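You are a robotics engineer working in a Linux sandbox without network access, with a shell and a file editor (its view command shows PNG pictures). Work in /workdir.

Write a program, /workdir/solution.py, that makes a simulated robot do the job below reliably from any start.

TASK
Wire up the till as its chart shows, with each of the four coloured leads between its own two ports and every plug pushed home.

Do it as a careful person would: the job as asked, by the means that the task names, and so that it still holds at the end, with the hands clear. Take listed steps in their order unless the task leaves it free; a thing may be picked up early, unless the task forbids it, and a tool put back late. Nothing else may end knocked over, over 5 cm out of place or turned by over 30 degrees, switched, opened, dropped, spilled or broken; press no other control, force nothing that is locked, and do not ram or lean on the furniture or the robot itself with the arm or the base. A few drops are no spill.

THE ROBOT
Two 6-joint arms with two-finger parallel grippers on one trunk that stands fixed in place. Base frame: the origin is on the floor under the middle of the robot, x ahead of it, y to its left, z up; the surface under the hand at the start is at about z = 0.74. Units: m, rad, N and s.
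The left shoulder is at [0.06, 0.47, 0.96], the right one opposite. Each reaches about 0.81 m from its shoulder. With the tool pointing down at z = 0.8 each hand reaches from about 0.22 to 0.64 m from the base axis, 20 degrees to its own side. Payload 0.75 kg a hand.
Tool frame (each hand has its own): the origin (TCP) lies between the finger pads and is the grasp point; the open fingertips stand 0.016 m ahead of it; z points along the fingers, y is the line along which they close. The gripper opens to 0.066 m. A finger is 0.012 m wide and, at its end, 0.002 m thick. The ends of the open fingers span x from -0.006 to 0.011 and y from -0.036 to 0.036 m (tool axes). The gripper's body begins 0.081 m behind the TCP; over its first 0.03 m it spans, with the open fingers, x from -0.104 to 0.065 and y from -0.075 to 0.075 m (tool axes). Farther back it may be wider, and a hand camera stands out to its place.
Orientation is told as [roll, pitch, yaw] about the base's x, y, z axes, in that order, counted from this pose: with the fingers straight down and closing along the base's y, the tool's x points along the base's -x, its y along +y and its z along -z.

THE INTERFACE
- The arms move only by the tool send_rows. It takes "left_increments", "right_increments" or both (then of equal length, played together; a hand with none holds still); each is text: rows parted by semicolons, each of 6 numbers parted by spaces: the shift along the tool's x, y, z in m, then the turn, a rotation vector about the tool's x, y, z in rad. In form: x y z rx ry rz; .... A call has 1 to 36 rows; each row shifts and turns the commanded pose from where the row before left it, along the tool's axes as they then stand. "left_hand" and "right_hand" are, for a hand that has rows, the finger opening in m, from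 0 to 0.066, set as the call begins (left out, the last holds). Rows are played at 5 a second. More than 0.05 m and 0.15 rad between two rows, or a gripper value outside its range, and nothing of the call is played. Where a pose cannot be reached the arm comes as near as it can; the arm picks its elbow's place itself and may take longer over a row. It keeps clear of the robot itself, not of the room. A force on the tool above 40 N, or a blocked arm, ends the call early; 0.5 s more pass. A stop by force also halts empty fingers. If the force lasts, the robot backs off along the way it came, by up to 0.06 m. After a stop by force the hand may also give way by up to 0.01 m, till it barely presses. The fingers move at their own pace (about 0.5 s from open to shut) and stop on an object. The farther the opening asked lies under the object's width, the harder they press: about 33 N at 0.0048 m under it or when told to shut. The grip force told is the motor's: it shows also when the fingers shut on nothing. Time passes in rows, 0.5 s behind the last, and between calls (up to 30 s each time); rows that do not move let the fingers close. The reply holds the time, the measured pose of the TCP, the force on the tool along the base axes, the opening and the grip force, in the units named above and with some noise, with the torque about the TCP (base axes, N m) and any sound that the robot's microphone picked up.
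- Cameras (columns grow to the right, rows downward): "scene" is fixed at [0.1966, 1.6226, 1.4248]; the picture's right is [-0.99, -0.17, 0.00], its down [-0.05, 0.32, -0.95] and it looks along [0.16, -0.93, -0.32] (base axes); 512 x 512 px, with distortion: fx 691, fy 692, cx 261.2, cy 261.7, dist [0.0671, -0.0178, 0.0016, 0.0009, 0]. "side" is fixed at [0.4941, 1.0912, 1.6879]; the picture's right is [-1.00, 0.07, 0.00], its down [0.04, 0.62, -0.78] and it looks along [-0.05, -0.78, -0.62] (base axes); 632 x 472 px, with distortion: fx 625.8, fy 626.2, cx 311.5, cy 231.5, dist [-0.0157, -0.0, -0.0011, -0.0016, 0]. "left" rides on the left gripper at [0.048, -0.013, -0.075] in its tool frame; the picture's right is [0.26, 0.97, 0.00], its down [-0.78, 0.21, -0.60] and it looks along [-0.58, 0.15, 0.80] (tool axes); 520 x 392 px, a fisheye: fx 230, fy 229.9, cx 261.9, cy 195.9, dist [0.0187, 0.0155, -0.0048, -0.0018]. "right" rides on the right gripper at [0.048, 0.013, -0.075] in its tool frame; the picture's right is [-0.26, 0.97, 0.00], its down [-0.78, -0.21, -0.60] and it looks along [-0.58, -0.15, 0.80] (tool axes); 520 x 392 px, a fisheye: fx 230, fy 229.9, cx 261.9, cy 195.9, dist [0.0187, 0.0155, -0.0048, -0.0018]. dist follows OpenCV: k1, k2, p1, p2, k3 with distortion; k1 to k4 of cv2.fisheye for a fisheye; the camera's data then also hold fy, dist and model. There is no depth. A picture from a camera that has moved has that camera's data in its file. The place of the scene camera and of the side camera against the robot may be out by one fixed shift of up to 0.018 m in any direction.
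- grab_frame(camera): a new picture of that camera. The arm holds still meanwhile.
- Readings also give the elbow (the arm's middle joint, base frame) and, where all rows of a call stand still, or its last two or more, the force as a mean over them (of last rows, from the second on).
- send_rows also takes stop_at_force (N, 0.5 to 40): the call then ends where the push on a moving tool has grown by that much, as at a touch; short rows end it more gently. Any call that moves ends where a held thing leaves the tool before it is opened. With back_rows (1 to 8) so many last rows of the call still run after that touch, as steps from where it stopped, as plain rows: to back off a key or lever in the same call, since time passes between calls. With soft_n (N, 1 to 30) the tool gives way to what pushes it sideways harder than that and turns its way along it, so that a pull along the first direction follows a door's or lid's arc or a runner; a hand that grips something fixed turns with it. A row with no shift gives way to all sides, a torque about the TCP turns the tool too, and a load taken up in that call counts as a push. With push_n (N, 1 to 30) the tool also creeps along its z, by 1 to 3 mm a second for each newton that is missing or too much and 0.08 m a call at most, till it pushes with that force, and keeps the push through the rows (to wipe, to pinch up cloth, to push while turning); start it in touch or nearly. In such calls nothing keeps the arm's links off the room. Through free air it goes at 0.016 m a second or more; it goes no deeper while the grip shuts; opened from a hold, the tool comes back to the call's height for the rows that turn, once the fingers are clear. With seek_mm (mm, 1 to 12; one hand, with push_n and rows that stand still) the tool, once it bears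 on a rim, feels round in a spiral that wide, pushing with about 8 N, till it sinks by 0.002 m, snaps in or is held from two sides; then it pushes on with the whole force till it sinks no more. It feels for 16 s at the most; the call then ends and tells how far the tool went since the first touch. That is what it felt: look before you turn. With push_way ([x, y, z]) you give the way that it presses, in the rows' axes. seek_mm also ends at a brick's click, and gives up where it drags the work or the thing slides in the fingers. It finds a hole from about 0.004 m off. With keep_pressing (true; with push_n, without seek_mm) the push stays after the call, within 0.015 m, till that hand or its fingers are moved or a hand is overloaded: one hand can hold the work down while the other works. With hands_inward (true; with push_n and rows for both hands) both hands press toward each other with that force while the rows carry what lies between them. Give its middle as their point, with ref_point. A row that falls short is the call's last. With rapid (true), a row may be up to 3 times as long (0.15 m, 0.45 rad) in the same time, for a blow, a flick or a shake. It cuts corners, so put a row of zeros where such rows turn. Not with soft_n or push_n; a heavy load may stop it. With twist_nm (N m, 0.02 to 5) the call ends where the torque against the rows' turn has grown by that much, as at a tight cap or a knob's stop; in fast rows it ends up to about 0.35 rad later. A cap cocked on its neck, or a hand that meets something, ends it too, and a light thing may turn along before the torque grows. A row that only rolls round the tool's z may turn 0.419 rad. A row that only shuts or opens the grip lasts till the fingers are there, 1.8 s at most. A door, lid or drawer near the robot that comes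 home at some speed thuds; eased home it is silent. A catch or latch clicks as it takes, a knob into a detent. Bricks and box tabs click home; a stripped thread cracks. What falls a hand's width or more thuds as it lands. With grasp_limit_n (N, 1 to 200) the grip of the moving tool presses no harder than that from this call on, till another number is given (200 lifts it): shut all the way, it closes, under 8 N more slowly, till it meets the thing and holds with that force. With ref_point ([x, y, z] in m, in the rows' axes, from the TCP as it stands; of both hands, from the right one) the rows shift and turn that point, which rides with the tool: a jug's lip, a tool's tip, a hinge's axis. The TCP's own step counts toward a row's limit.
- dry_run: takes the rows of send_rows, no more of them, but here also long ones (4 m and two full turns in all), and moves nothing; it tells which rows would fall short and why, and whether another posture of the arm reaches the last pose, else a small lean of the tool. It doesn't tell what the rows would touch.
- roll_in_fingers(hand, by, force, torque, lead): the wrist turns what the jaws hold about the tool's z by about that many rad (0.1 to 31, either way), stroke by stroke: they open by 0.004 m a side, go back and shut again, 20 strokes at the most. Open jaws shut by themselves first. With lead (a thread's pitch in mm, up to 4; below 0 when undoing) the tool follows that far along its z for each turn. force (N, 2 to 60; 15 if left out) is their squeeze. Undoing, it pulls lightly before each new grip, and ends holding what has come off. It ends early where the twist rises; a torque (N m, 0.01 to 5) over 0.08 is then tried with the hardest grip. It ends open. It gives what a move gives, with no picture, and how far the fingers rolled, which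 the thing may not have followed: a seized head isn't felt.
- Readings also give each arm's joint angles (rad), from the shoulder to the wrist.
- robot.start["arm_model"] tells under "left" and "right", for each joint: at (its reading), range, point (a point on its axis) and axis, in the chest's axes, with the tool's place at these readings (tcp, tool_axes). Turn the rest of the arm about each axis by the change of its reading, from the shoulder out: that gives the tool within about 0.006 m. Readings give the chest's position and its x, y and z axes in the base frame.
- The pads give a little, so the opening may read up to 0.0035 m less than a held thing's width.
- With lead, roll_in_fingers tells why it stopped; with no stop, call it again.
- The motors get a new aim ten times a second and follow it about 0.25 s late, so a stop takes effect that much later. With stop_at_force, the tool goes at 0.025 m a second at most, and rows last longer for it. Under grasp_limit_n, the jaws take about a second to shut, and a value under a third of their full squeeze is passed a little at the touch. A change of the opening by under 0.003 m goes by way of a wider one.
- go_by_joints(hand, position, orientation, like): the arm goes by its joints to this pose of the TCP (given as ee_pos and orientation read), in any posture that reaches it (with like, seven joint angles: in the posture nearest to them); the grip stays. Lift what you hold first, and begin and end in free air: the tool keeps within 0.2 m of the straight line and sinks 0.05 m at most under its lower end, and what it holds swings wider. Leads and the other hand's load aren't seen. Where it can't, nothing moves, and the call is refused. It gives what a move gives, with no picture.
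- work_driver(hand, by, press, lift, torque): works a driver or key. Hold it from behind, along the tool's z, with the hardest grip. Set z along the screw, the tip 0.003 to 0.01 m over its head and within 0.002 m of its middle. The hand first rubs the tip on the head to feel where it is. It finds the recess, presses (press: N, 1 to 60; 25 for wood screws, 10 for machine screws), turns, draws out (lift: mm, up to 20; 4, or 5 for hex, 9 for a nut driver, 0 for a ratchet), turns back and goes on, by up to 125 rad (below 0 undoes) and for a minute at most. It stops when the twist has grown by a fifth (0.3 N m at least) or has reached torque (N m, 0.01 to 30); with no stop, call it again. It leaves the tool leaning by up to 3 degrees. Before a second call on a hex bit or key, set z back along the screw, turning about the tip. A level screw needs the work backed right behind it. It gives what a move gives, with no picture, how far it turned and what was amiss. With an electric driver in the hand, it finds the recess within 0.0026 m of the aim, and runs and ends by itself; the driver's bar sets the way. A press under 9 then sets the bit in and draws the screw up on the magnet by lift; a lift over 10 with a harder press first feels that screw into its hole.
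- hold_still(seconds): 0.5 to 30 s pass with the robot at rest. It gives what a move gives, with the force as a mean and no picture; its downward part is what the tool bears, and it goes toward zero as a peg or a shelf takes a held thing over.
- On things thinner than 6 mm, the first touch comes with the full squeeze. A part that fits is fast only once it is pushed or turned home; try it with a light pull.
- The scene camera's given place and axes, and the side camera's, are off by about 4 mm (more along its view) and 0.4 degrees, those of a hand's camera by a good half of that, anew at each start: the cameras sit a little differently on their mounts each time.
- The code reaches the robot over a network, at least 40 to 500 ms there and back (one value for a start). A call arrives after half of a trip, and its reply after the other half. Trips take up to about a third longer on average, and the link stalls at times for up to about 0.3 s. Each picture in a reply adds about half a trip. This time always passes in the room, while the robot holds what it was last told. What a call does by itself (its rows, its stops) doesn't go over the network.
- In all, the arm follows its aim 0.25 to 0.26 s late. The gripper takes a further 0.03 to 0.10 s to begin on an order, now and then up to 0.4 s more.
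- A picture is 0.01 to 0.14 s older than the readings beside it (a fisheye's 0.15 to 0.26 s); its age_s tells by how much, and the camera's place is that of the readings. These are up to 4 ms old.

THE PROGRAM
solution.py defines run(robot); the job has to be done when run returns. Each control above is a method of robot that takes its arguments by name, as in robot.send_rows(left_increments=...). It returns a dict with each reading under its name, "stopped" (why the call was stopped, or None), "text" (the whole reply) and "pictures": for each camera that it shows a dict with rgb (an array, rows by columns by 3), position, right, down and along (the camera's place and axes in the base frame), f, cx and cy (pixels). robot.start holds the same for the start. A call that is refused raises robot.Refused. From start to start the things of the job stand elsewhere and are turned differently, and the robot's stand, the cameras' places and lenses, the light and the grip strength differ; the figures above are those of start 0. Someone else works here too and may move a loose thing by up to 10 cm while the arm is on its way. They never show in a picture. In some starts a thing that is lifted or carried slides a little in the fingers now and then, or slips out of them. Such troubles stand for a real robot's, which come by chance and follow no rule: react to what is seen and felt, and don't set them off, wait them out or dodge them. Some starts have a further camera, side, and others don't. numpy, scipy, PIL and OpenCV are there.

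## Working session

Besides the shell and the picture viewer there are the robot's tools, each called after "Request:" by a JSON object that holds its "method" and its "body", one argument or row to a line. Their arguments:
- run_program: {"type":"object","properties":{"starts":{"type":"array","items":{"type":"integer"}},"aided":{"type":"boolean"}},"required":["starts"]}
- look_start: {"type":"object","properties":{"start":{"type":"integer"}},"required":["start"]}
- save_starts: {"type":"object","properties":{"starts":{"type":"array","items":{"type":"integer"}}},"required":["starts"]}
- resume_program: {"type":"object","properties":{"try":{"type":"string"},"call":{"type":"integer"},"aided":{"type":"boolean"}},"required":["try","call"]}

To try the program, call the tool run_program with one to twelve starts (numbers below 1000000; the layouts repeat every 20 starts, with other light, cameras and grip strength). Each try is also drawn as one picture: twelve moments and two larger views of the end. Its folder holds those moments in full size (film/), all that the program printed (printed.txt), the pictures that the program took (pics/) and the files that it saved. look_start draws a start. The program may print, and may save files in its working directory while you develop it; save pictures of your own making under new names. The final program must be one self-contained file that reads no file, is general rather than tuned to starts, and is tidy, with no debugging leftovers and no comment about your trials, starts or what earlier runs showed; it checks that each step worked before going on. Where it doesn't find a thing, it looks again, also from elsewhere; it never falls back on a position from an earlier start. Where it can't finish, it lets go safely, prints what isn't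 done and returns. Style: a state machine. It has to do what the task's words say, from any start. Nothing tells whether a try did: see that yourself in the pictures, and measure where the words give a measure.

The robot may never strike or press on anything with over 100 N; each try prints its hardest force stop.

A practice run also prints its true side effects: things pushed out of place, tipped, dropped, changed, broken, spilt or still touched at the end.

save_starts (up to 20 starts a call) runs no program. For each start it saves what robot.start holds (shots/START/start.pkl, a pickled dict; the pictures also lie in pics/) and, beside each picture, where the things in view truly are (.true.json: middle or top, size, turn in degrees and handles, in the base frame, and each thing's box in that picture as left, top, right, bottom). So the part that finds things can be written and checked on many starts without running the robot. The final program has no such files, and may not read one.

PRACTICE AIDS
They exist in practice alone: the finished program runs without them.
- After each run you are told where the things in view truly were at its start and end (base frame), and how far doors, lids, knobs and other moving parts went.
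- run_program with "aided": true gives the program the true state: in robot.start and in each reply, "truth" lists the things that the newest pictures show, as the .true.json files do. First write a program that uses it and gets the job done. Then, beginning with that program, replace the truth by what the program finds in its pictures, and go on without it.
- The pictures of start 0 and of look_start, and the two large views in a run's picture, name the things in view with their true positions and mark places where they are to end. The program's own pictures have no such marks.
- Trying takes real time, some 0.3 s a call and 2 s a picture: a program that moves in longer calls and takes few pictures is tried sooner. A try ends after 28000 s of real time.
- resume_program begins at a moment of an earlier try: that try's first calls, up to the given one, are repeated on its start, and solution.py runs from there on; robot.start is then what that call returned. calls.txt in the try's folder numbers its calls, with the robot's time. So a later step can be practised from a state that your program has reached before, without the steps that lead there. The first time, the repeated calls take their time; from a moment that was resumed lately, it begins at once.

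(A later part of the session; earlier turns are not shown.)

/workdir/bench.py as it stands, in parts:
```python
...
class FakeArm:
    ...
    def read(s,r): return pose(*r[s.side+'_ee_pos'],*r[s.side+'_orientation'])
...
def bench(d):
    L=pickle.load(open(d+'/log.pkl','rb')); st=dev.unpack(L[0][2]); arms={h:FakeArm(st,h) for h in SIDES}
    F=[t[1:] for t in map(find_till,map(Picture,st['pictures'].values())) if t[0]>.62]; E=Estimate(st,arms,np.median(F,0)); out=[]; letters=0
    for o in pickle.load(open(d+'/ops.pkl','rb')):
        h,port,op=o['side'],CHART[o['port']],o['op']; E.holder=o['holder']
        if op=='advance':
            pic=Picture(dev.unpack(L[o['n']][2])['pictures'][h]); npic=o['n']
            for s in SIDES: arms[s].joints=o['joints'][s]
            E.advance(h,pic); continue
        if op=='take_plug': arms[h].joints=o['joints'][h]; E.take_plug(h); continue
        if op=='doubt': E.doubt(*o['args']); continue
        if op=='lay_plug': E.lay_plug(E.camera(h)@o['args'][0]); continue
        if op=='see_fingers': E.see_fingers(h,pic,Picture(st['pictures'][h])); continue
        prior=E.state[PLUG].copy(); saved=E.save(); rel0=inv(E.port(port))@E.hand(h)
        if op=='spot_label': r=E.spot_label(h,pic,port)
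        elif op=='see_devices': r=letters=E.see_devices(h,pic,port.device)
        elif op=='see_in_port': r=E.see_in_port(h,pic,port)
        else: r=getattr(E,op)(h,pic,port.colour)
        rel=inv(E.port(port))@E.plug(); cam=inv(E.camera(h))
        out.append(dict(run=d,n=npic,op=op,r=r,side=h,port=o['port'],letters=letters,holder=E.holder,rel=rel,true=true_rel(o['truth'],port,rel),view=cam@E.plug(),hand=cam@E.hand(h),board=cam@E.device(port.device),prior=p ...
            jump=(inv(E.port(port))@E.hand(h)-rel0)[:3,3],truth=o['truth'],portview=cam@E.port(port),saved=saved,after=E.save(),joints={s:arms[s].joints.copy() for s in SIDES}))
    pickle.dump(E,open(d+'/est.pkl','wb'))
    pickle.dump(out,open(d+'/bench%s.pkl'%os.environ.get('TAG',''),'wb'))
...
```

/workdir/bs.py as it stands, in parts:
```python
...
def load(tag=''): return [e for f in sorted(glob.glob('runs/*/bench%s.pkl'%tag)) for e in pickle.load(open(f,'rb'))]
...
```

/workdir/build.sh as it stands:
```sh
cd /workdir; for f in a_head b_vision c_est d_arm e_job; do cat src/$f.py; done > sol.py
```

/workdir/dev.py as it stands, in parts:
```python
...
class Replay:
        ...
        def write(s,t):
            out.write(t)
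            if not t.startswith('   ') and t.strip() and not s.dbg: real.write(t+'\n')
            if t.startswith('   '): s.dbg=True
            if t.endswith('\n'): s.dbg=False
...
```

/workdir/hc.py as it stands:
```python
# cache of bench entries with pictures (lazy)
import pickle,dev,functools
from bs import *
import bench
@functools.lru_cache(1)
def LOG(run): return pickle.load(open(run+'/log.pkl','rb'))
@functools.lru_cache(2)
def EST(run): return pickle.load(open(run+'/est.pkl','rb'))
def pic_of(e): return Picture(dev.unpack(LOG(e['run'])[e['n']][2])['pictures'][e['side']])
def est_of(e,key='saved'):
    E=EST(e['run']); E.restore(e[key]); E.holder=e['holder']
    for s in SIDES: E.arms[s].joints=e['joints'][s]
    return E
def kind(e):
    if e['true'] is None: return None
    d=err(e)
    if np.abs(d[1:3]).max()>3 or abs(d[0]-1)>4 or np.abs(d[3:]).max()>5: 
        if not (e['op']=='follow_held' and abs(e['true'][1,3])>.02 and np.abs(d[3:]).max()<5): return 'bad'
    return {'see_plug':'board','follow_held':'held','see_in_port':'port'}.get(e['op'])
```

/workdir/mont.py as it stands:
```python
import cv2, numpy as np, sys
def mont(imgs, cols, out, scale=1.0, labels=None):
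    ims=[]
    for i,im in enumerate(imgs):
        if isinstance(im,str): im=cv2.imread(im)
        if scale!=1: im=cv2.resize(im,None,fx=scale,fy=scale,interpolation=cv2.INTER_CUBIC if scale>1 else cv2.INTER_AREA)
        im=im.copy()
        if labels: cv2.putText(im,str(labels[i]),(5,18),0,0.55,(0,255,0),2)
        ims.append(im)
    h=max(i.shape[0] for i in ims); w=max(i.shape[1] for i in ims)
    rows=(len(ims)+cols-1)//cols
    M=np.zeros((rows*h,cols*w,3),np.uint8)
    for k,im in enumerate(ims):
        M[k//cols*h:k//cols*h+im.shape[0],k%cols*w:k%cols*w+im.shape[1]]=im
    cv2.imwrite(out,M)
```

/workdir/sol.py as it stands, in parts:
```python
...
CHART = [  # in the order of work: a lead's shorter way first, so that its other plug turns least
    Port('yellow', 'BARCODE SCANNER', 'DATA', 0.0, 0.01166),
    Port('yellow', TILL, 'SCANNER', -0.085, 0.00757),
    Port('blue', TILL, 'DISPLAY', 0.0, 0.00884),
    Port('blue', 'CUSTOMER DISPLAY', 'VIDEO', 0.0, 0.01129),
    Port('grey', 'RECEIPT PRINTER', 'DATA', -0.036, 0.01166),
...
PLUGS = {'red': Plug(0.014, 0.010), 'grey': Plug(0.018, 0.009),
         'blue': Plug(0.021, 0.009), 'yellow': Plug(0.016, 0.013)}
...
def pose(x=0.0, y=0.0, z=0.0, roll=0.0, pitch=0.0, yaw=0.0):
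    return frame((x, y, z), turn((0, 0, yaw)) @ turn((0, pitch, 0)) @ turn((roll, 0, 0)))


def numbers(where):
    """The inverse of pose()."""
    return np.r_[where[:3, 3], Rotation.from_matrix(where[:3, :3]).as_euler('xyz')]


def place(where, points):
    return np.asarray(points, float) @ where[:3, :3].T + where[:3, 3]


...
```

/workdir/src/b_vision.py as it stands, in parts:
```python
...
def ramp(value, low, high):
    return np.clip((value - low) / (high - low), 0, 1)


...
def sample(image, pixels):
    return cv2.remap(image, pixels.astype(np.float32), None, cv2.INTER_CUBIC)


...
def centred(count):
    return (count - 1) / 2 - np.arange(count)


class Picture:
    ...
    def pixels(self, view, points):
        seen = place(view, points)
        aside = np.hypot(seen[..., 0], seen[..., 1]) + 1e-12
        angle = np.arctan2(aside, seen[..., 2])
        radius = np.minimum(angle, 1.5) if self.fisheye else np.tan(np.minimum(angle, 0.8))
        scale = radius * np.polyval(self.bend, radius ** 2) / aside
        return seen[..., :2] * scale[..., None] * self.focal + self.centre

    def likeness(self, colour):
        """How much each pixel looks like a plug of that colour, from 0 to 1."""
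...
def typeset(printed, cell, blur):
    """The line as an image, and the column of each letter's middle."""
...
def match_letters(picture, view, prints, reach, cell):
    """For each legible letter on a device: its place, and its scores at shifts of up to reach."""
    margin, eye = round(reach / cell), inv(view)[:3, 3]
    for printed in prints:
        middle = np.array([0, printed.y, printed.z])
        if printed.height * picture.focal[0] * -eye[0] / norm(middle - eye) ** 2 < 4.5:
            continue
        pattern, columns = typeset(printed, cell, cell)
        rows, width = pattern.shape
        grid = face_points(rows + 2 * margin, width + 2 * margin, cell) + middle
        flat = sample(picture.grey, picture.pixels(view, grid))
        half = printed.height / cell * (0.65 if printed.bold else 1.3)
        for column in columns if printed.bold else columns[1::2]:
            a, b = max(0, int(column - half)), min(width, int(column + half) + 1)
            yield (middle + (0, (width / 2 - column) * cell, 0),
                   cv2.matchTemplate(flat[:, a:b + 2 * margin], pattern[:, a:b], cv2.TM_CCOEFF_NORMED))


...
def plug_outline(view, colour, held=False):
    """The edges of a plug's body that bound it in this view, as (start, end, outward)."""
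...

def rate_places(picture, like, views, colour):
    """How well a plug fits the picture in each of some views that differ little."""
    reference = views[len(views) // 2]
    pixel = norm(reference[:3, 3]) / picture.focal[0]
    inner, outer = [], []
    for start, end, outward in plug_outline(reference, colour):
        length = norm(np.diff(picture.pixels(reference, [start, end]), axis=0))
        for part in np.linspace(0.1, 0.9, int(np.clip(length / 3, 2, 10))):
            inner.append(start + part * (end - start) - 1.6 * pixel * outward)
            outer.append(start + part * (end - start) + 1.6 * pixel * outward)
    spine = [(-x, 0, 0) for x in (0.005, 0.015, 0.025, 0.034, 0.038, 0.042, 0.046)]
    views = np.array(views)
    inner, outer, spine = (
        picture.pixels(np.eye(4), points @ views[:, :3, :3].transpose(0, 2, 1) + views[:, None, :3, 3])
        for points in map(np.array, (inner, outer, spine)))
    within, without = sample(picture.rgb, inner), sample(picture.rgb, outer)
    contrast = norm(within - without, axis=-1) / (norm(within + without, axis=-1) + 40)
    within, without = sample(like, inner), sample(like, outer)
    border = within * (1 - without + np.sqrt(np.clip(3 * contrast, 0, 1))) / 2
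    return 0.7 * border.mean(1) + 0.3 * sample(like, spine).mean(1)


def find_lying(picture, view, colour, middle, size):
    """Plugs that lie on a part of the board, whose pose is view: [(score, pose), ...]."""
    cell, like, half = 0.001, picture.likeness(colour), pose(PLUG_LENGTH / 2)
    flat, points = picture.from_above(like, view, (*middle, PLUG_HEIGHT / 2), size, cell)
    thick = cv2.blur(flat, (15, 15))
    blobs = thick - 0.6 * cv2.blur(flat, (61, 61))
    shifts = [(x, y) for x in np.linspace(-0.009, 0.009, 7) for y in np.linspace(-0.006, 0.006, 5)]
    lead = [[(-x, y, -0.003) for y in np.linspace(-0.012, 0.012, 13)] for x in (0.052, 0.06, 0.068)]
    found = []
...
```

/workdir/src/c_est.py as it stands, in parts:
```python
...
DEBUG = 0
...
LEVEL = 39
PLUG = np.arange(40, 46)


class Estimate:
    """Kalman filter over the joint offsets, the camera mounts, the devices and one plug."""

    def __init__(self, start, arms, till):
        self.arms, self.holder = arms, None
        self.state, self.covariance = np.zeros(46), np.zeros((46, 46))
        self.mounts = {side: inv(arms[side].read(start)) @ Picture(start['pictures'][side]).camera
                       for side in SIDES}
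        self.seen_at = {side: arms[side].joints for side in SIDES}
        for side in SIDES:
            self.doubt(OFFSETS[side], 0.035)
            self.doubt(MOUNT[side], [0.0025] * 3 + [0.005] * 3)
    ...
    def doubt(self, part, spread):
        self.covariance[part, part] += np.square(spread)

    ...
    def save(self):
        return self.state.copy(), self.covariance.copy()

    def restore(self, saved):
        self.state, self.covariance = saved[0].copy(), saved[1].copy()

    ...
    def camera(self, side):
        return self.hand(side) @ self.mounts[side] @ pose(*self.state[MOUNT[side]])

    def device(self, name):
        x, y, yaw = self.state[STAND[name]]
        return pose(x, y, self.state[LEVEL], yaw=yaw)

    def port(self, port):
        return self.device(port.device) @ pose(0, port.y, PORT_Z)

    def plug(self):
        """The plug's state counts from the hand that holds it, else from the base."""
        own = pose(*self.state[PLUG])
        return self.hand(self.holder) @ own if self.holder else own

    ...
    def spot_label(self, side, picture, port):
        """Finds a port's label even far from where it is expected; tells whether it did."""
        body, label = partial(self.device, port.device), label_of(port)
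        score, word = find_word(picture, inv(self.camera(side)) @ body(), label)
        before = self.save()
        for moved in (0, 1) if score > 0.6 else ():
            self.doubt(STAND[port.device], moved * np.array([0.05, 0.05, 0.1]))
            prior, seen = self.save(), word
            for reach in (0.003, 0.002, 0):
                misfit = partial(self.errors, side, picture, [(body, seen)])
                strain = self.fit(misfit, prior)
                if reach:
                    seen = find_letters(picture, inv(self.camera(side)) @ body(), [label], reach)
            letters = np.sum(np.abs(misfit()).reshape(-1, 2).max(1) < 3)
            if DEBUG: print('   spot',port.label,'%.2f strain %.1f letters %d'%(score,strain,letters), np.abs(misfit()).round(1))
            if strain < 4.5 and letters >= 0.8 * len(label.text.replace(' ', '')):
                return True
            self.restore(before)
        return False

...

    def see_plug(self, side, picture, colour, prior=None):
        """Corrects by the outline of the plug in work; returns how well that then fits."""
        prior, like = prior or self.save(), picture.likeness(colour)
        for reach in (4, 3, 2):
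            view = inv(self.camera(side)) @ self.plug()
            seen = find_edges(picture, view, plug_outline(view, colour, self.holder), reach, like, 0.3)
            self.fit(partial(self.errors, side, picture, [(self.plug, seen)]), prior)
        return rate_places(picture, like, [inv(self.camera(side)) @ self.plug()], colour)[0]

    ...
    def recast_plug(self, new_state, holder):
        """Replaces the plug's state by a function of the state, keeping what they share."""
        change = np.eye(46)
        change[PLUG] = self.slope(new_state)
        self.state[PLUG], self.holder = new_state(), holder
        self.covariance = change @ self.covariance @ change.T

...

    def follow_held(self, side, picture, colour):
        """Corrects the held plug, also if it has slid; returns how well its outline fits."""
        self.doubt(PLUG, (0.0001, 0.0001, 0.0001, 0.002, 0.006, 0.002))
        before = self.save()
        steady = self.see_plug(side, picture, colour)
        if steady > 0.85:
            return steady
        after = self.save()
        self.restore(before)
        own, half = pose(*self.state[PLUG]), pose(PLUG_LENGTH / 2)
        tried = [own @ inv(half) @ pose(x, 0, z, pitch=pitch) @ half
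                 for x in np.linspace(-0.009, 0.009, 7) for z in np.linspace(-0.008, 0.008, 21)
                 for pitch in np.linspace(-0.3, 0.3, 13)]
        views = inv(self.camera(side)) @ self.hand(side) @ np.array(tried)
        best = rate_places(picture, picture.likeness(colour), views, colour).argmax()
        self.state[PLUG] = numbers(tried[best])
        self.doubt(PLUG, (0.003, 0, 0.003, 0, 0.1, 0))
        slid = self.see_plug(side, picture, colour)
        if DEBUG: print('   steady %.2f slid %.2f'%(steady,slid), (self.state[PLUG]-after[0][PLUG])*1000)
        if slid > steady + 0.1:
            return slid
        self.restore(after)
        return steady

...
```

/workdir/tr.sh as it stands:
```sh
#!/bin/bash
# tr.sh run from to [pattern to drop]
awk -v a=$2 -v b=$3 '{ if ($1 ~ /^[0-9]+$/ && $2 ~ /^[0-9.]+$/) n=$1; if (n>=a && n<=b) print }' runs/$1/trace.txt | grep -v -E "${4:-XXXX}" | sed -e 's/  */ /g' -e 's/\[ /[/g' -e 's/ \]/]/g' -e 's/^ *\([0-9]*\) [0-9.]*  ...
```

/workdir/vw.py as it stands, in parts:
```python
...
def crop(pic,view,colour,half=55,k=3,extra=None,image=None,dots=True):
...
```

```bash
cd /workdir && python3 - <<'E'
s=open('src/b_vision.py').read()
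a=s.index('def rate_places'); b=s.index('def find_lying')
s=s[:a]+'''def rate_places(picture, like, views, colour):
    """How well a plug fits the picture in each of some views that differ little, from 0 to 1.

    Each edge of its outline needs the plug's colour on the inside and something else outside.
    """
    views = np.array(views)
    reference = views[len(views) // 2]
    gap = 1.5 * norm(reference[:3, 3]) / picture.focal[0]
    supports, lengths = [], []
    for start, end, outward in plug_outline(reference, colour):
        on_edge = np.linspace(start, end, 19)[1::2]
        inner, outer = (
            picture.pixels(np.eye(4), points @ views[:, :3, :3].swapaxes(1, 2) + views[:, None, :3, 3])
            for points in (on_edge - gap * outward, on_edge + gap * outward))
        within, without = sample(picture.rgb, inner), sample(picture.rgb, outer)
        contrast = norm(within - without, axis=-1) / (norm(within + without, axis=-1) + 40)
        within, without = sample(like, inner), sample(like, outer)
        support = ramp(within, 0, 0.6) * (2 * ramp(contrast, 0.02, 0.22) + ramp(within - without, 0, 0.7))
        supports.append(support.mean(1) / 3)
        lengths.append(np.clip(norm(np.diff(picture.pixels(reference, [start, end]), axis=0)), 6, 30))
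    return np.exp(np.average(np.log(np.array(supports) + 0.1), 0, lengths)) - 0.1


'''+s[b:]
open('src/b_vision.py','w').write(s)
E
sh build.sh; cat > t15.py <<'E'
from t12 import *
R={}
for e in C:
    k=e['kind']
    if k is None: continue
    if k=='bad':
        if e['op']=='see_in_port' and e['true'][2,3]<-.02: k='noplug'
        else: continue
    if e['view'][2,3]>.13: k+='far'
    R.setdefault((k,e['colour']),[]).append((rate_places(e['pic'],e['pic'].likeness(e['colour']),[e['view']],e['colour'])[0],e['run'][-2:],e['n']))
np.set_printoptions(precision=2)
for k in sorted(R): print(k,len(R[k]),np.percentile([v[0] for v in R[k]],[0,3,10,50,100]),[v[1:] for v in sorted(R[k])[:2]])
E
python3 t15.py
cat > t16.py <<'E'
# lying search on all overview pictures, against the truth
from hc import *
B=[e for e in load() if e['op']=='spot_label' and e['r']][int(sys.argv[1])::2]
out=[]
for e in B:
    pic=pic_of(e); port=CHART[e['port']]; T=e['truth']; t=T.get(port.device.lower())
    if not t: continue
    t=t[0]; dv=pose(*t['centre'][:2],.749,yaw=np.radians(t['yaw']+90))@pose(-.055)
    for col in {port.colour,'grey'}:
        tr=[inv(dv)@pose(*t['centre'],0,0,np.radians(t['yaw']+90))@pose(.02-PLUGS[col].tip/2) for t in T.get(col+' plug',[])]
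        F=find_lying(pic,e['board'],col,(-.115,port.y),(.22,.6))
        out.append(dict(run=e['run'],n=e['n'],col=col,own=col==port.colour,true=tr,F=F,board=e['board'],side=e['side']))
pickle.dump(out,open('/tmp/ly%s.pkl'%sys.argv[1],'wb'))
E
cat > t17.py <<'E'
from bs import *
O=pickle.load(open('/tmp/ly0.pkl','rb'))+pickle.load(open('/tmp/ly1.pkl','rb')); R={}
mid=lambda w:place(w,(-.015,0,0))
for o in O:
    for s,w in o['F']:
        d=[norm(mid(w)-mid(t)) for t in o['true']]; k='false'
        if d and min(d)<.015:
            t=o['true'][np.argmin(d)]; k='true' if abs(numbers(inv(t)@w)[5])<.4 else 'turned'
        R.setdefault((o['col'],k),[]).append((round(float(s),2),o['run'][-2:],o['n']))
np.set_printoptions(precision=2)
for k in sorted(R): print(k,len(R[k]),np.percentile([v[0] for v in R[k]],[0,5,20,50,90,100]),sorted(R[k])[:3] if k[1]=='true' else sorted(R[k])[-4:])
E
export OMP_NUM_THREADS=1 OPENBLAS_NUM_THREADS=1; time (python3 t16.py 0 & python3 t16.py 1; wait); python3 t17.py
```

```text
('board', 'blue') 72 [0.67 0.71 0.74 0.89 0.95] [('t9', 77), ('14', 114)]
('board', 'grey') 67 [0.44 0.45 0.48 0.57 0.66] [('t8', 127), ('t8', 101)]
('board', 'red') 56 [0.14 0.57 0.61 0.67 0.86] [('15', 151), ('11', 210)]
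('board', 'yellow') 66 [0.02 0.09 0.5  0.66 0.78] [('17', 8), ('t9', 6)]
('boardfar', 'blue') 25 [0.51 0.53 0.57 0.71 0.93] [('12', 75), ('t9', 73)]
('boardfar', 'grey') 33 [0.58 0.59 0.59 0.64 0.68] [('11', 179), ('15', 125)]
('boardfar', 'red') 26 [0.72 0.77 0.81 0.87 0.92] [('11', 228), ('t8', 217)]
('boardfar', 'yellow') 31 [0.66 0.67 0.68 0.74 0.81] [('17', 52), ('17', 6)]
('held', 'blue') 94 [0.51 0.54 0.61 0.75 0.89] [('17', 105), ('12', 57)]
('held', 'grey') 100 [0.38 0.45 0.48 0.55 0.75] [('t8', 142), ('t6', 194)]
('held', 'red') 87 [0.51 0.56 0.59 0.68 0.78] [('11', 235), ('11', 237)]
('held', 'yellow') 111 [0.29 0.53 0.61 0.75 0.86] [('17', 15), ('18', 11)]
('noplugfar', 'blue') 1 [-0. -0. -0. -0. -0.] [('18', 58)]
('noplugfar', 'grey') 15 [0.04 0.04 0.04 0.05 0.1 ] [('t6', 199), ('t6', 237)]
('noplugfar', 'yellow') 6 [-0.   -0.   -0.    0.    0.02] [('14', 40), ('t6', 11)]
('portfar', 'blue') 28 [0.78 0.79 0.8  0.82 0.87] [('10', 96), ('t9', 92)]
('portfar', 'grey') 22 [0.41 0.45 0.49 0.66 0.87] [('11', 169), ('10', 123)]
('portfar', 'red') 26 [0.73 0.74 0.75 0.8  0.89] [('t8', 215), ('18', 218)]
('portfar', 'yellow') 26 [0.79 0.79 0.82 0.87 0.91] [('14', 24), ('12', 25)]
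('blue', 'false') 17 [0.14 0.15 0.16 0.2  0.32 0.33] [(0.31, '18', 108), (0.32, '18', 90), (0.32, '18', 102), (0.33, '18', 96)]
('blue', 'true') 94 [0.4  0.45 0.64 0.77 0.91 0.94] [(0.4, '11', 95), (0.41, 't9', 49), (0.41, 't9', 49)]
('blue', 'turned') 6 [0.39 0.4  0.42 0.51 0.58 0.59] [(0.48, '18', 92), (0.54, '18', 98), (0.58, '18', 110), (0.59, '18', 104)]
('grey', 'false') 543 [0.03 0.07 0.1  0.17 0.26 0.54] [(0.43, 't8', 25), (0.44, '12', 125), (0.49, 't9', 165), (0.54, '12', 50)]
('grey', 'true') 232 [0.22 0.58 0.61 0.64 0.68 0.78] [(0.22, '18', 58), (0.29, '18', 50), (0.29, 't8', 183)]
('grey', 'turned') 16 [0.14 0.15 0.19 0.42 0.56 0.57] [(0.55, '15', 26), (0.56, '14', 40), (0.56, 't9', 28), (0.57, '14', 40)]
('red', 'false') 24 [0.13 0.13 0.14 0.15 0.17 0.49] [(0.17, '18', 220), (0.17, 't9', 165), (0.22, 't6', 291), (0.49, '18', 220)]
('red', 'true') 73 [0.68 0.76 0.81 0.86 0.9  0.93] [(0.68, 't6', 260), (0.74, '11', 228), (0.75, '11', 206)]
('yellow', 'false') 2 [0.15 0.16 0.18 0.22 0.28 0.29] [(0.15, 't6', 51), (0.29, 't6', 4)]
('yellow', 'true') 97 [0.41 0.67 0.69 0.73 0.79 0.83] [(0.41, 't6', 51), (0.66, '17', 52), (0.66, '17', 52)]
('yellow', 'turned') 2 [0.39 0.39 0.4  0.41 0.43 0.43] [(0.39, 't6', 11), (0.43, '16', 4)]
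real	1m53.262s
user	3m21.092s
sys	0m2.374s
```

```bash
cd /workdir && cat > vc.py <<'E'
# vc.py 15:151 17:8l ... crops from bench entries
from hc import *
from vw import crop
from mont import mont
B=load(os.environ.get('TAG','')); ims=[];lab=[]
for a in sys.argv[1:]:
    r,n=a.split(':'); like=n.endswith('l'); n=int(n.strip('l'))
    e=[e for e in B if e['run'].endswith('start'+r) and e['n']==n and e['op'] in('see_plug','follow_held','see_in_port')][-1]; pic=pic_of(e); col=CHART[e['port']].colour
    pic2=copy(pic); pic2.rgb=pic.rgb.clip(0,255)
    ims.append(crop(pic2,e['view'],col,image=pic.likeness(col) if like else None)); lab.append('%s %.2f'%(a,rate_places(pic,pic.likeness(col),[e['view']],col)[0]))
mont(ims,4,'v/a.png',1,lab)
E
python3 vc.py 15:151 15:151l 17:8 17:8l 9:6 9:6l 17:15 17:15l 8:142 8:142l 11:169 11:169l; cp v/a.png v/b.png
cat > vl.py <<'E'
from hc import *
from mont import mont
O=pickle.load(open('/tmp/ly0.pkl','rb'))+pickle.load(open('/tmp/ly1.pkl','rb')); ims=[];lab=[]
for a in sys.argv[1:]:
    r,n,col=a.split(':'); o=[o for o in O if o['run'].endswith('start'+r) and o['n']==int(n) and o['col']==col][0]; pic=pic_of(o)
    im=cv2.rotate((255*(pic.rgb.clip(0,255)[...,::-1]/255)**.8).astype('uint8'),cv2.ROTATE_180); f=lambda u:tuple((np.array(im.shape[1::-1])-1-u).round().astype(int).tolist())
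    for s,w in o['F']:
        if s>.3:
            v=o['board']@w; cv2.arrowedLine(im,f(pic.pixels(v,(-.03,0,0))),f(pic.pixels(v,(.01,0,0))),(0,255,0),1,tipLength=.3); cv2.putText(im,'%.2f'%s,f(pic.pixels(v,(0,-.01,0))),0,.45,(255,0,255),1)
    ims.append(im); lab.append(a)
mont(ims,3,'v/a.png',.9,lab)
E
python3 vl.py 12:50:grey 9:165:grey 14:40:grey 18:220:red 18:104:blue 9:49:blue
```

```text
(no output)
```

View /workdir/v/b.png

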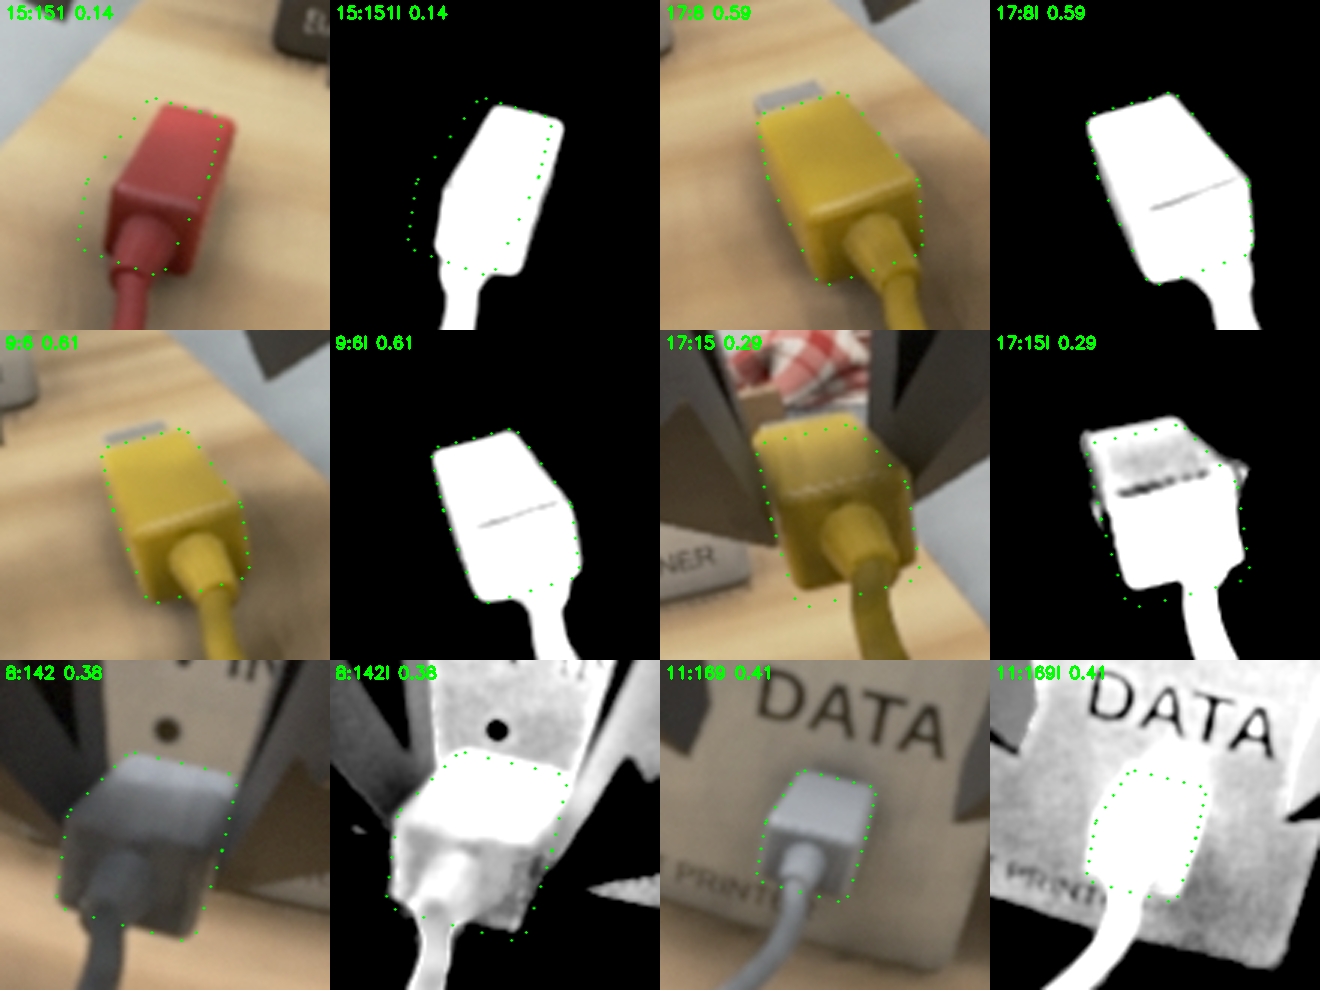

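View /workdir/v/a.png

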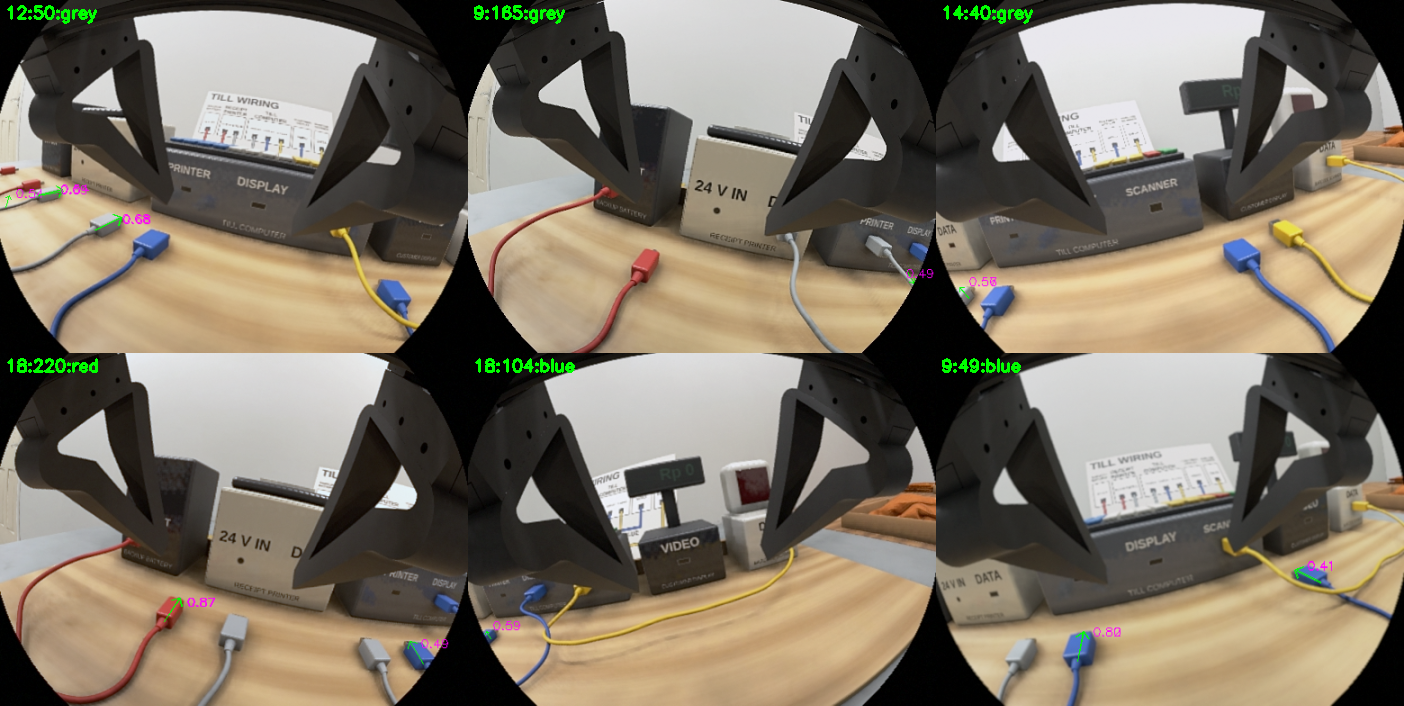

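```bash
cd /workdir && ./tr.sh 011_start9 11 47 'steady|\[1\. ' | grep -v "^ *$" | sed -e 's/own.*//' -e 's/op 0.*//' | cut -c1-130 | head -64; python3 bs.py | cut -c1-170 | head -12
```

```text
11 letters [0, 0, 0, 0, 0] jump [0. 0. 0.]
11 follow_held 0.6757 tip [-41.2 -69.5 11.] [0.3 0.4 0.] TRUE [-44.6 -66.5 12.8] [-4. 1.] 
12 move off [-1.3 -2.1 -2.3 0.1 0.7 -0.] tip [-13.4 -2.1 -1.7] [0.1 0.7 -0.] TRUE [-17.6 -0.5 -0.2] [-4. 1.] F [-5.8 -0.8 2.5] 
13 letters [0, 0, 0, 5, 5] jump [-0.4 1.4 -1.3]
13 follow_held 0.6879 tip [-15.3 -1. -2.9] [0.4 -0.3 0.5] TRUE [-17.6 -0.5 -0.2] [-4. 1.] 
13 == line_up
14 move off [-1.5 0.2 -2.2 0.2 0.5 0.1] tip [-6.6 0.3 -2.4] [0.2 0.5 0.1] TRUE [-9.5 0. -0.6] [-3. 0.] F [-4.1 -1.2 1.] 
15 letters [0, 0, 0, 5, 4] jump [0.2 -0.5 -0.4]
15 follow_held 0.8082 tip [-7.4 -0.6 -1.7] [0.4 -1.1 0.1] TRUE [-9.5 0. -0.6] [-3. 0.] 
16 move off [-0.3 -0.1 1.5 -0.2 -0.1 -0.1] tip [-3.3 -0.2 1.5] [-0.2 -0.1 -0.1] TRUE [-6.5 0. 1.9] [-2. 0.] F [-1.8 -1.4 -6.8] 
17 move off [-1.7 0.3 -2.6 -0.2 0.3 -0.] tip [-3.8 0.2 -2.8] [-0.2 0.3 -0.] TRUE [-7.5 0. -2.1] [-2. 0.] F [-5.4 -0.7 3.5] 
18 move off [-1.1 0.6 -1.6 -0.1 -0.2 0.] tip [-2.5 0.6 -1.5] [-0.1 -0.2 0.] TRUE [-6.5 1. -1.1] [-2. 0.] F [2.7 1. 3.1] 
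18 == enter
19 press [4. 0. 0. 9.] tip [5.6 0.5 0.1] [0.1 -0.1 0.2] TRUE [2.5 0. 0.5] [-1. 0.] F [-7.1 -0.3 -0.7] 
19 == push_home
20 press [13. 0.5 0.1 14.] tip [12.9 0.6 -0.5] [-0.1 0.2 0.1] TRUE [8.5 0. 0.5] [-1. 0.] F [-16.6 -0.3 3.9] 
21 press [13. 0.6 -0.5 18.] tip [15.4 0.4 -0.2] [-0.2 0.1 -0.1] TRUE [10.5 0. 0.5] [-1. 0.] F [-15.8 -1.7 0.1] 
22 press [13. 0.4 -0.2 21.] tip [16. 0.4 0.] [-0.3 -0. 0.3] TRUE [11.5 0. 0.5] [-1. 0.] F [-14.4 0.6 -0.2] snap
22 == let_go
25 move off [1. -0.6 1.3 0.1 -0.3 -0.2] F [4.8 0. -5.1] 
26 letters [0, 0, 0, 5, 7] jump [-0.5 -0.6 -0.3]
26 see_in_port [0.8809, 0.0004] tip [12.6 -0. -0.3] [-0.7 0.6 -0.6] TRUE [11.5 0. 0.5] [-1. 0.] 
 seat 0.88 gap 0.4 snap
26 == next_port
26 == find_port right yellow SCANNER
27 move off [-0.4 -0.8 -1.7 -0. 0.2 -0.3] F [-3.3 -6.1 2.] 
 spot SCANNER 0.93 strain 0.6 letters 7 [0.3 0.1 0. 0.1 0.3 0.1 0.2 0.3 0.1 0.2 0. 0.1 0.3 0.3]
28 spot True [487.9 -106.7 -7.3]
28 letters [0, 4, 14, 0, 0] jump [-0.4 -0.2 0.3]
28 == find_plug
 lying [(0.87, [-0.06, -0.196, -0.052]), (0.87, [-0.06, -0.196, -0.052])]
28 see_plug 0.864 tip [-47. -112.1 -35.1] [0.1 -0. -4.2] TRUE [-47.5 -110.9 -35.] [0. -2.] 
28 == reach_for_plug
29 move off [0.1 0.7 0.9 0. -0.2 0.] F [0.5 2. 2.2] 
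30 letters [0, 0, 5, 11, 0] jump [-1.2 0.4 -1.2]
30 see_plug 0.8297 tip [-46.8 -111.9 -35.2] [-0.1 0. -3.1] TRUE [-47.5 -110.9 -35.] [0. -2.] 
30 == grip
31 move off [-0.1 1. 0.4 -0. 0.2 -0.2] F [-3.4 -2.8 4.3] 
32 letters [0, 0, 3, 11, 3] jump [-0.1 0.6 0.1]
32 see_plug 0.7852 tip [-46.9 -111.4 -35.2] [-0.3 0.1 -2.5] TRUE [-47.5 -110.9 -35.] [0. -2.] 
33 == carry
34 move off [-0.7 -1.6 -1.4 -0.1 0.2 -0.1] tip [-47.6 -111.9 3.5] [-0.1 0.2 -0.1] TRUE [-47.5 -112.5 4.] [0. 1.] F [4.1 4.3 -5.9] 
35 letters [0, 0, 10, 5, 0] jump [0.4 -0.1 -0.2]
35 follow_held 0.7852 tip [-47.9 -112.8 4.2] [0.3 0.6 -0.3] TRUE [-47.5 -112.5 4.] [0. 1.] 
36 move off [-1.2 -1.8 -2.5 -0.3 0.1 -0.1] tip [-13.2 -1.9 -1.6] [-0.3 0.1 -0.1] TRUE [-13.5 -2.5 -1.5] [-1. 1.] F [-4.8 -4.5 3.9]
37 letters [0, 0, 18, 0, 0] jump [0.4 -0.8 0.1]
37 follow_held 0.7974 tip [-13.6 -2.7 -1.3] [-0.2 -1.1 0.1] TRUE [-13.5 -1.5 -1.5] [-1. 1.] 
37 == line_up
38 move off [-0.9 0.3 -0.7 -0.2 -0.1 0.1] tip [-5.8 0.3 -0.6] [-0.2 -0.1 0.1] TRUE [-7.5 0.9 -1.] [0. 2.] F [-5.2 -4.9 1.9] 
39 letters [0, 0, 17, 0, 0] jump [0. 0.2 0.7]
39 follow_held 0.8218 tip [-6.8 0. -1.] [-0.2 -0.4 0.3] TRUE [-7.5 0.9 -2.] [0. 2.] 
40 move off [-0.7 -0. -0.7 -0.2 0. 0.2] tip [-3.7 -0. -0.7] [-0.2 0. 0.2] TRUE [-5.5 0.5 -2.5] [1. 1.] F [-5.5 -3.5 1.8] 
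40 == enter
41 press [4. 0. 0. 9.] tip [6.9 -0.5 1.3] [0.4 -0.2 -0.2] TRUE [5.5 -0.5 -0.5] [1. 1.] F [-8.9 -1.8 2.7] 
41 == push_home
42 press [13. -0.5 1.3 14.] tip [13.9 -0.2 1.3] [0.1 0.1 0.2] TRUE [12.5 -0.5 -0.5] [1. 1.] F [-13.6 -2.5 2.8] snap
43 press [13. -0.2 1.3 18.] tip [15.4 -0.6 1.3] [0.3 0.2 -0.2] TRUE [13.5 -0.5 -0.5] [1. 1.] F [-20. -3.2 2.8] snap
43 == let_go
46 move off [-0.6 -1.3 -3.5 -0.1 0.4 -0.4] F [5. 4.6 -4.2] 
47 letters [0, 0, 24, 2, 0] jump [-0.3 -0.2 -0.5]
47 see_in_port [0.892, -0.0001] tip [13.1 0.1 0.] [0.4 0.2 0.6] TRUE [13.5 -0.5 -0.5] [1. 1.] 
 seat 0.89 gap -0.1 snap
47 == next_port
47 == find_port right blue DISPLAY
   red board n  6 med [ 1.9  0.5 -0.2 -0.  -0.2] mad [0.5 0.7 0.  0.1 0.2] max [1.5 0.7 0.1 0.1 0.5] score 0.78 0.78 0.81
   red  held n 61 med [ 2.2  0.7 -0.2 -0.1  0.2] mad [0.6 0.4 0.4 0.5 0.6] max [2.5 1.4 0.7 1.8 1.2] score 0.67 0.69 0.74
   red  port n 26 med [ 0.8  0.1 -0.1 -0.  -0. ] mad [0.6 0.4 0.2 1.1 1. ] max [1.7 0.8 0.6 2.3 1.5] score 0.74 0.75 0.84
  grey board n 37 med [ 0.8  0.2 -0.1  0.1  0. ] mad [0.7 0.5 0.1 0.2 0.5] max [1.6 1.3 0.2 0.4 1.2] score 0.67 0.68 0.74
  grey  held n 68 med [ 1.2  0.4 -0.3  0.1 -0.1] mad [0.8 0.5 0.5 0.9 0.4] max [1.7 1.2 1.3 1.4 1.2] score 0.56 0.58 0.64
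  grey  port n 22 med [ 0.5  0.2  0.   0.  -0. ] mad [0.3 0.2 0.4 1.1 0.2] max [1.6 0.9 0.7 1.7 1. ] score 0.56 0.58 0.67
  blue board n 33 med [ 1.5  0.1 -0.4  0.3 -0. ] mad [1.1 0.3 0.1 0.1 0.3] max [2.9 4.9 0.2 2.4 0.8] score 0.35 0.75 0.87
  blue  held n 80 med [ 1.5 -0.1 -0.5  0.9 -0.2] mad [0.5 0.6 0.4 0.7 0.5] max [26.   2.   3.7 14.9  1.6] score 0.66 0.69 0.76
  blue  port n 32 med [ 0.  -0.  -0.1  0.7  0. ] mad [0.8 0.5 0.4 1.1 0.3] max [  4.  219.    0.5   4.1   0.9] score 0.00 0.00 0.84
yellow board n  6 med [ 1.5  0.5 -0.1 -0.1 -1. ] mad [0.2 0.4 0.1 0.1 0.4] max [1.3 0.9 0.2 0.3 0.4] score 0.78 0.78 0.81
yellow  held n 80 med [ 1.5 -0.4 -0.4  0.7 -0.5] mad [1.1 0.5 0.6 0.8 0.6] max [2.2 1.4 2.1 4.7 1.5] score 0.67 0.72 0.78
yellow  port n 26 med [ 0.4 -0.1 -0.1  0.1 -0.5] mad [1.2 0.3 0.4 0.7 0.6] max [1.6 1.1 0.8 1.5 1. ] score 0.85 0.86 0.89
```

```bash
cd /workdir && cp -r src src_v11 && python3 - <<'E'
s=open('src/c_est.py').read()
a=s.index('    def follow_held')
s=s[:a]+'''    def search_plug(self, side, picture, colour, changes, spread):
        """Goes on from the best of some changes to the plug's pose; returns how well that fits."""
        views = inv(self.camera(side)) @ self.plug() @ changes
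        best = changes[rate_places(picture, picture.likeness(colour), views, colour).argmax()]
        self.state[PLUG] = numbers(pose(*self.state[PLUG]) @ best)
        self.doubt(PLUG, spread)
        return self.see_plug(side, picture, colour)

    def follow_plug(self, side, picture, colour):
        """Corrects the held or lying plug, also if it has slid; returns how well it fits."""
        sliding = IN_FINGERS if self.holder else ON_BOARD
        self.doubt(PLUG, sliding.creep)
        before = self.save()
        steady = self.see_plug(side, picture, colour)
        after = self.save()
        self.restore(before)
        slid = self.search_plug(side, picture, colour, sliding.changes, sliding.spread)
        if DEBUG: print('   steady %.2f slid %.2f'%(steady,slid), (self.state[PLUG]-after[0][PLUG])*1000)
        if slid > steady + 0.08:
            return slid
        self.restore(after)
        return steady

    def see_in_port(self, side, picture, port):
        """Looks for a plug in a port: how well it fits, and by how much it stands out."""
        gaps = np.arange(0, PLUGS[port.colour].tip, 0.001)
        views = inv(self.camera(side)) @ self.port(port) @ np.array([pose(-gap) for gap in gaps])
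        gap = gaps[rate_places(picture, picture.likeness(port.colour), views, port.colour).argmax()]
        self.recast_plug(lambda: numbers(self.port(port) @ pose(-gap)), None)
        play = max(1.0, gap / 0.002)  # a plug that is not home droops
        self.doubt(PLUG, (0.003, 0.0004, 0.0002 * play, 0.02, 0.015 * play, 0.02))
        score = self.see_plug(side, picture, port.colour)
        return score, -(inv(self.port(port)) @ self.plug())[0, 3]
'''
s=s.replace('''PLUG = np.arange(40, 46)
''','''PLUG = np.arange(40, 46)

# How a plug's pose may change between pictures: always a little, and now and then by a slide.
Sliding = namedtuple('Sliding', 'creep spread changes')
PADS = pose(-0.012, 0, 0.003)  # where the fingers press on a plug
IN_FINGERS = Sliding(
    (0.0001, 0.0001, 0.0001, 0.002, 0.006, 0.002), (0.003, 0, 0.003, 0, 0.1, 0),
    np.array([PADS @ pose(x, 0, z, pitch=pitch) @ inv(PADS) for x in centred(7) * 0.003
              for z in centred(17) * 0.0008 for pitch in centred(19) * 0.05]))
ON_BOARD = Sliding(
    (0.001, 0.001, 0, 0, 0, 0.02), (0.003, 0.003, 0, 0, 0, 0.1),
    np.array([PADS @ pose(x, y, yaw=yaw) @ inv(PADS) for x in centred(15) * 0.0015
              for y in centred(21) * 0.001 for yaw in centred(7) * 0.07]))
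''')
s=s.replace('''    def see_plug(self, side, picture, colour, prior=None):''','''    def see_plug(self, side, picture, colour):''').replace("prior or self.save()","self.save()")
s=s.replace("letters >= 0.8 * len","letters >= 0.7 * len")
open('src/c_est.py','w').write(s)
s=open('src/b_vision.py').read()
s=s.replace("typeset(printed, cell, cell)","typeset(printed, cell, 0.0006)")
open('src/b_vision.py','w').write(s)
s=open('bench.py').read()
s=s.replace("if op=='doubt': E.doubt(*o['args']); continue","if op=='doubt':\n            if o['args'][0][0]!=PLUG[0]: E.doubt(*o['args'])\n            continue")
s=s.replace("else: r=getattr(E,op)(h,pic,port.colour)","else: r=E.follow_plug(h,pic,port.colour)")
open('bench.py','w').write(s)
E
sh build.sh; export OMP_NUM_THREADS=1 OPENBLAS_NUM_THREADS=1
R="runs/011_start8 runs/011_start12 runs/011_start13 runs/011_start15 runs/011_start17"
time (TAG=a python3 bench.py $R & TAG=b SET="PLUG_ROUNDING=0.0021" python3 bench.py $R; wait); for t in a b; do TAG=$t python3 bs.py | cut -c1-300; done
```

```text
   red board n  2 med [ 1.2  0.5 -0.2 -0.1  0.1] mad [0.9 0.1 0.  0.  0.5] max [0.6 0.1 0.  0.  0.3] score 0.75 0.76 0.81
   red  held n 24 med [ 2.5  0.6 -0.3 -0.2  0. ] mad [0.9 0.3 0.4 0.5 0.6] max [2.1 1.2 2.  3.  1.1] score 0.60 0.60 0.69
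   red  port n 10 med [ 0.9  0.1 -0.1 -0.9  0.1] mad [0.5 0.2 0.5 1.3 0.6] max [1.5 0.6 0.7 2.3 0.8] score 0.73 0.75 0.80
  grey board n 19 med [ 0.8  0.4 -0.1  0.   0.1] mad [0.4 0.6 0.1 0.1 0.7] max [1.5 0.8 0.1 0.3 1.4] score 0.45 0.45 0.52
  grey  held n 25 med [ 1.9  0.5 -0.5 -0.1 -0.2] mad [0.9 0.4 0.4 1.  0.4] max [1.7 1.3 0.9 1.3 1.2] score 0.51 0.52 0.60
  grey  port n  8 med [ 0.5  0.2  0.  -0.  -0. ] mad [0.3 0.2 0.3 0.7 0.1] max [1.3 0.3 0.7 1.7 0.2] score 0.50 0.50 0.66
  blue board n  7 med [ 2.4  0.2 -0.4  0.3  0.2] mad [0.7 0.2 0.  0.  0.3] max [1.4 0.6 0.  0.1 1.1] score 0.78 0.80 0.90
  blue  held n 29 med [ 1.7  0.5 -0.5  1.  -0. ] mad [0.7 1.3 0.6 1.1 0.3] max [36.8 52.2  5.8 36.1  6.1] score 0.00 0.00 0.74
  blue  port n 12 med [ 0.5 -0.  -0.2  1.6  0. ] mad [0.6 0.4 0.5 1.7 0.3] max [3.3 0.9 0.6 4.4 1.4] score -0.00 -0.00 0.81
yellow board n  1 med [ 0.5 -0.5 -0.2  0.1 -0.9] mad [0. 0. 0. 0. 0.] max [0. 0. 0. 0. 0.] score 0.66 0.66 0.66
yellow  held n 30 med [ 1.3 -0.4 -0.4  0.1 -0.1] mad [0.8 0.4 0.5 0.5 0.6] max [1.7 1.4 0.8 1.3 1.1] score 0.69 0.71 0.79
yellow  port n 10 med [ 0.3 -0.1 -0.1  0.2 -0.3] mad [1.  0.3 0.5 0.7 0.5] max [1.7 1.1 0.8 1.3 0.7] score 0.80 0.81 0.88
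few letters near port [('start12', 88, 0), ('start12', 90, 0), ('start13', 87, 0), ('start13', 89, 1), ('start13', 94, 0), ('start13', 117, 0), ('start13', 119, 0), ('start13', 121, 0), ('_start8', 85, 0), ('_start8', 87, 2)]
jumps [('start12', 77, 3, 20), ('start12', 81, 1, 19), ('start13', 76, 3, 18), ('start13', 78, 3, 16), ('start13', 80, 3, 21), ('start13', 89, 1, 17), ('start17', 8, 2, 12), ('start17', 15, 7, 9), ('_start8', 76, 1, 18), ('_start8', 78, 2, 17), ('_start8', 80, 3, 21), ('_start8', 87, 2, 17)]
spot failed [('start13', 108)]
   red board n  2 med [ 0.9  0.4 -0.  -0.2 -0.1] mad [1.  0.1 0.  0.  0.5] max [0.7 0.1 0.  0.  0.3] score 0.75 0.75 0.78
   red  held n 24 med [ 1.2  0.6  0.2 -0.6  0.2] mad [0.8 0.3 0.3 0.4 0.5] max [2.  1.1 0.7 1.7 1.1] score 0.57 0.61 0.69
   red  port n 10 med [ 0.5  0.1  0.1 -0.9 -0.1] mad [0.4 0.1 0.5 0.9 0.4] max [1.9 0.8 0.6 2.  0.6] score 0.71 0.73 0.79
  grey board n 20 med [ 0.2  0.5  0.1 -0.1  0.2] mad [0.6 0.6 0.  0.1 0.6] max [1.5 0.7 0.1 0.2 0.9] score 0.43 0.44 0.50
  grey  held n 25 med [ 0.2  0.4  0.  -0.4 -0. ] mad [0.9 0.4 0.5 0.8 0.5] max [1.3 1.3 0.9 1.2 1.1] score 0.50 0.50 0.59
  grey  port n  8 med [ 0.4  0.2  0.1 -0.3 -0. ] mad [0.2 0.1 0.3 0.8 0.2] max [0.8 0.4 0.5 1.  0.5] score 0.49 0.49 0.64
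  blue board n  8 med [ 1.6  0.3 -0.1 -0.  -0.1] mad [0.6 0.3 0.  0.1 0.2] max [1.  0.4 0.  0.1 0.7] score 0.77 0.79 0.91
  blue  held n 29 med [ 0.6  0.3 -0.   0.8 -0. ] mad [0.7 0.9 0.7 1.6 0.5] max [29.3 48.6 26.2 51.3  5.9] score 0.00 0.01 0.72
  blue  port n 12 med [ 0.5 -0.  -0.1  0.9  0. ] mad [0.4 0.4 0.4 1.3 0.4] max [3.1 0.9 0.7 5.1 1. ] score -0.00 -0.00 0.81
yellow board n  3 med [ 0.1 -0.2  0.1 -0.1 -0.8] mad [0.4 0.  0.  0.  0.1] max [0.3 0.2 0.  0.  0.2] score 0.66 0.67 0.74
yellow  held n 30 med [ 0.1 -0.4  0.2  0.2 -0.4] mad [0.9 0.4 0.4 0.7 0.6] max [2.1 1.4 0.8 3.1 1.2] score 0.68 0.69 0.77
yellow  port n 10 med [ 0.3 -0.1  0.1 -0.3 -0.2] mad [1.  0.2 0.4 0.6 0.4] max [1.6 1.2 0.7 1.4 0.8] score 0.82 0.83 0.87
few letters near port [('start13', 87, 0), ('start13', 89, 1), ('start13', 94, 0), ('start13', 117, 0), ('start13', 119, 0), ('start13', 121, 0), ('_start8', 85, 0), ('_start8', 87, 2)]
jumps [('start12', 77, 3, 20), ('start12', 86, 5, 17), ('start13', 76, 3, 18), ('start13', 78, 3, 16), ('start13', 80, 3, 21), ('start13', 89, 1, 17), ('start17', 8, 3, 12), ('start17', 15, 7, 10), ('_start8', 76, 1, 19), ('_start8', 78, 2, 17), ('_start8', 80, 3, 21), ('_start8', 87, 2, 20)]
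spot failed [('start13', 108)]
real	5m20.995s
user	9m58.919s
sys	0m1.633s
```

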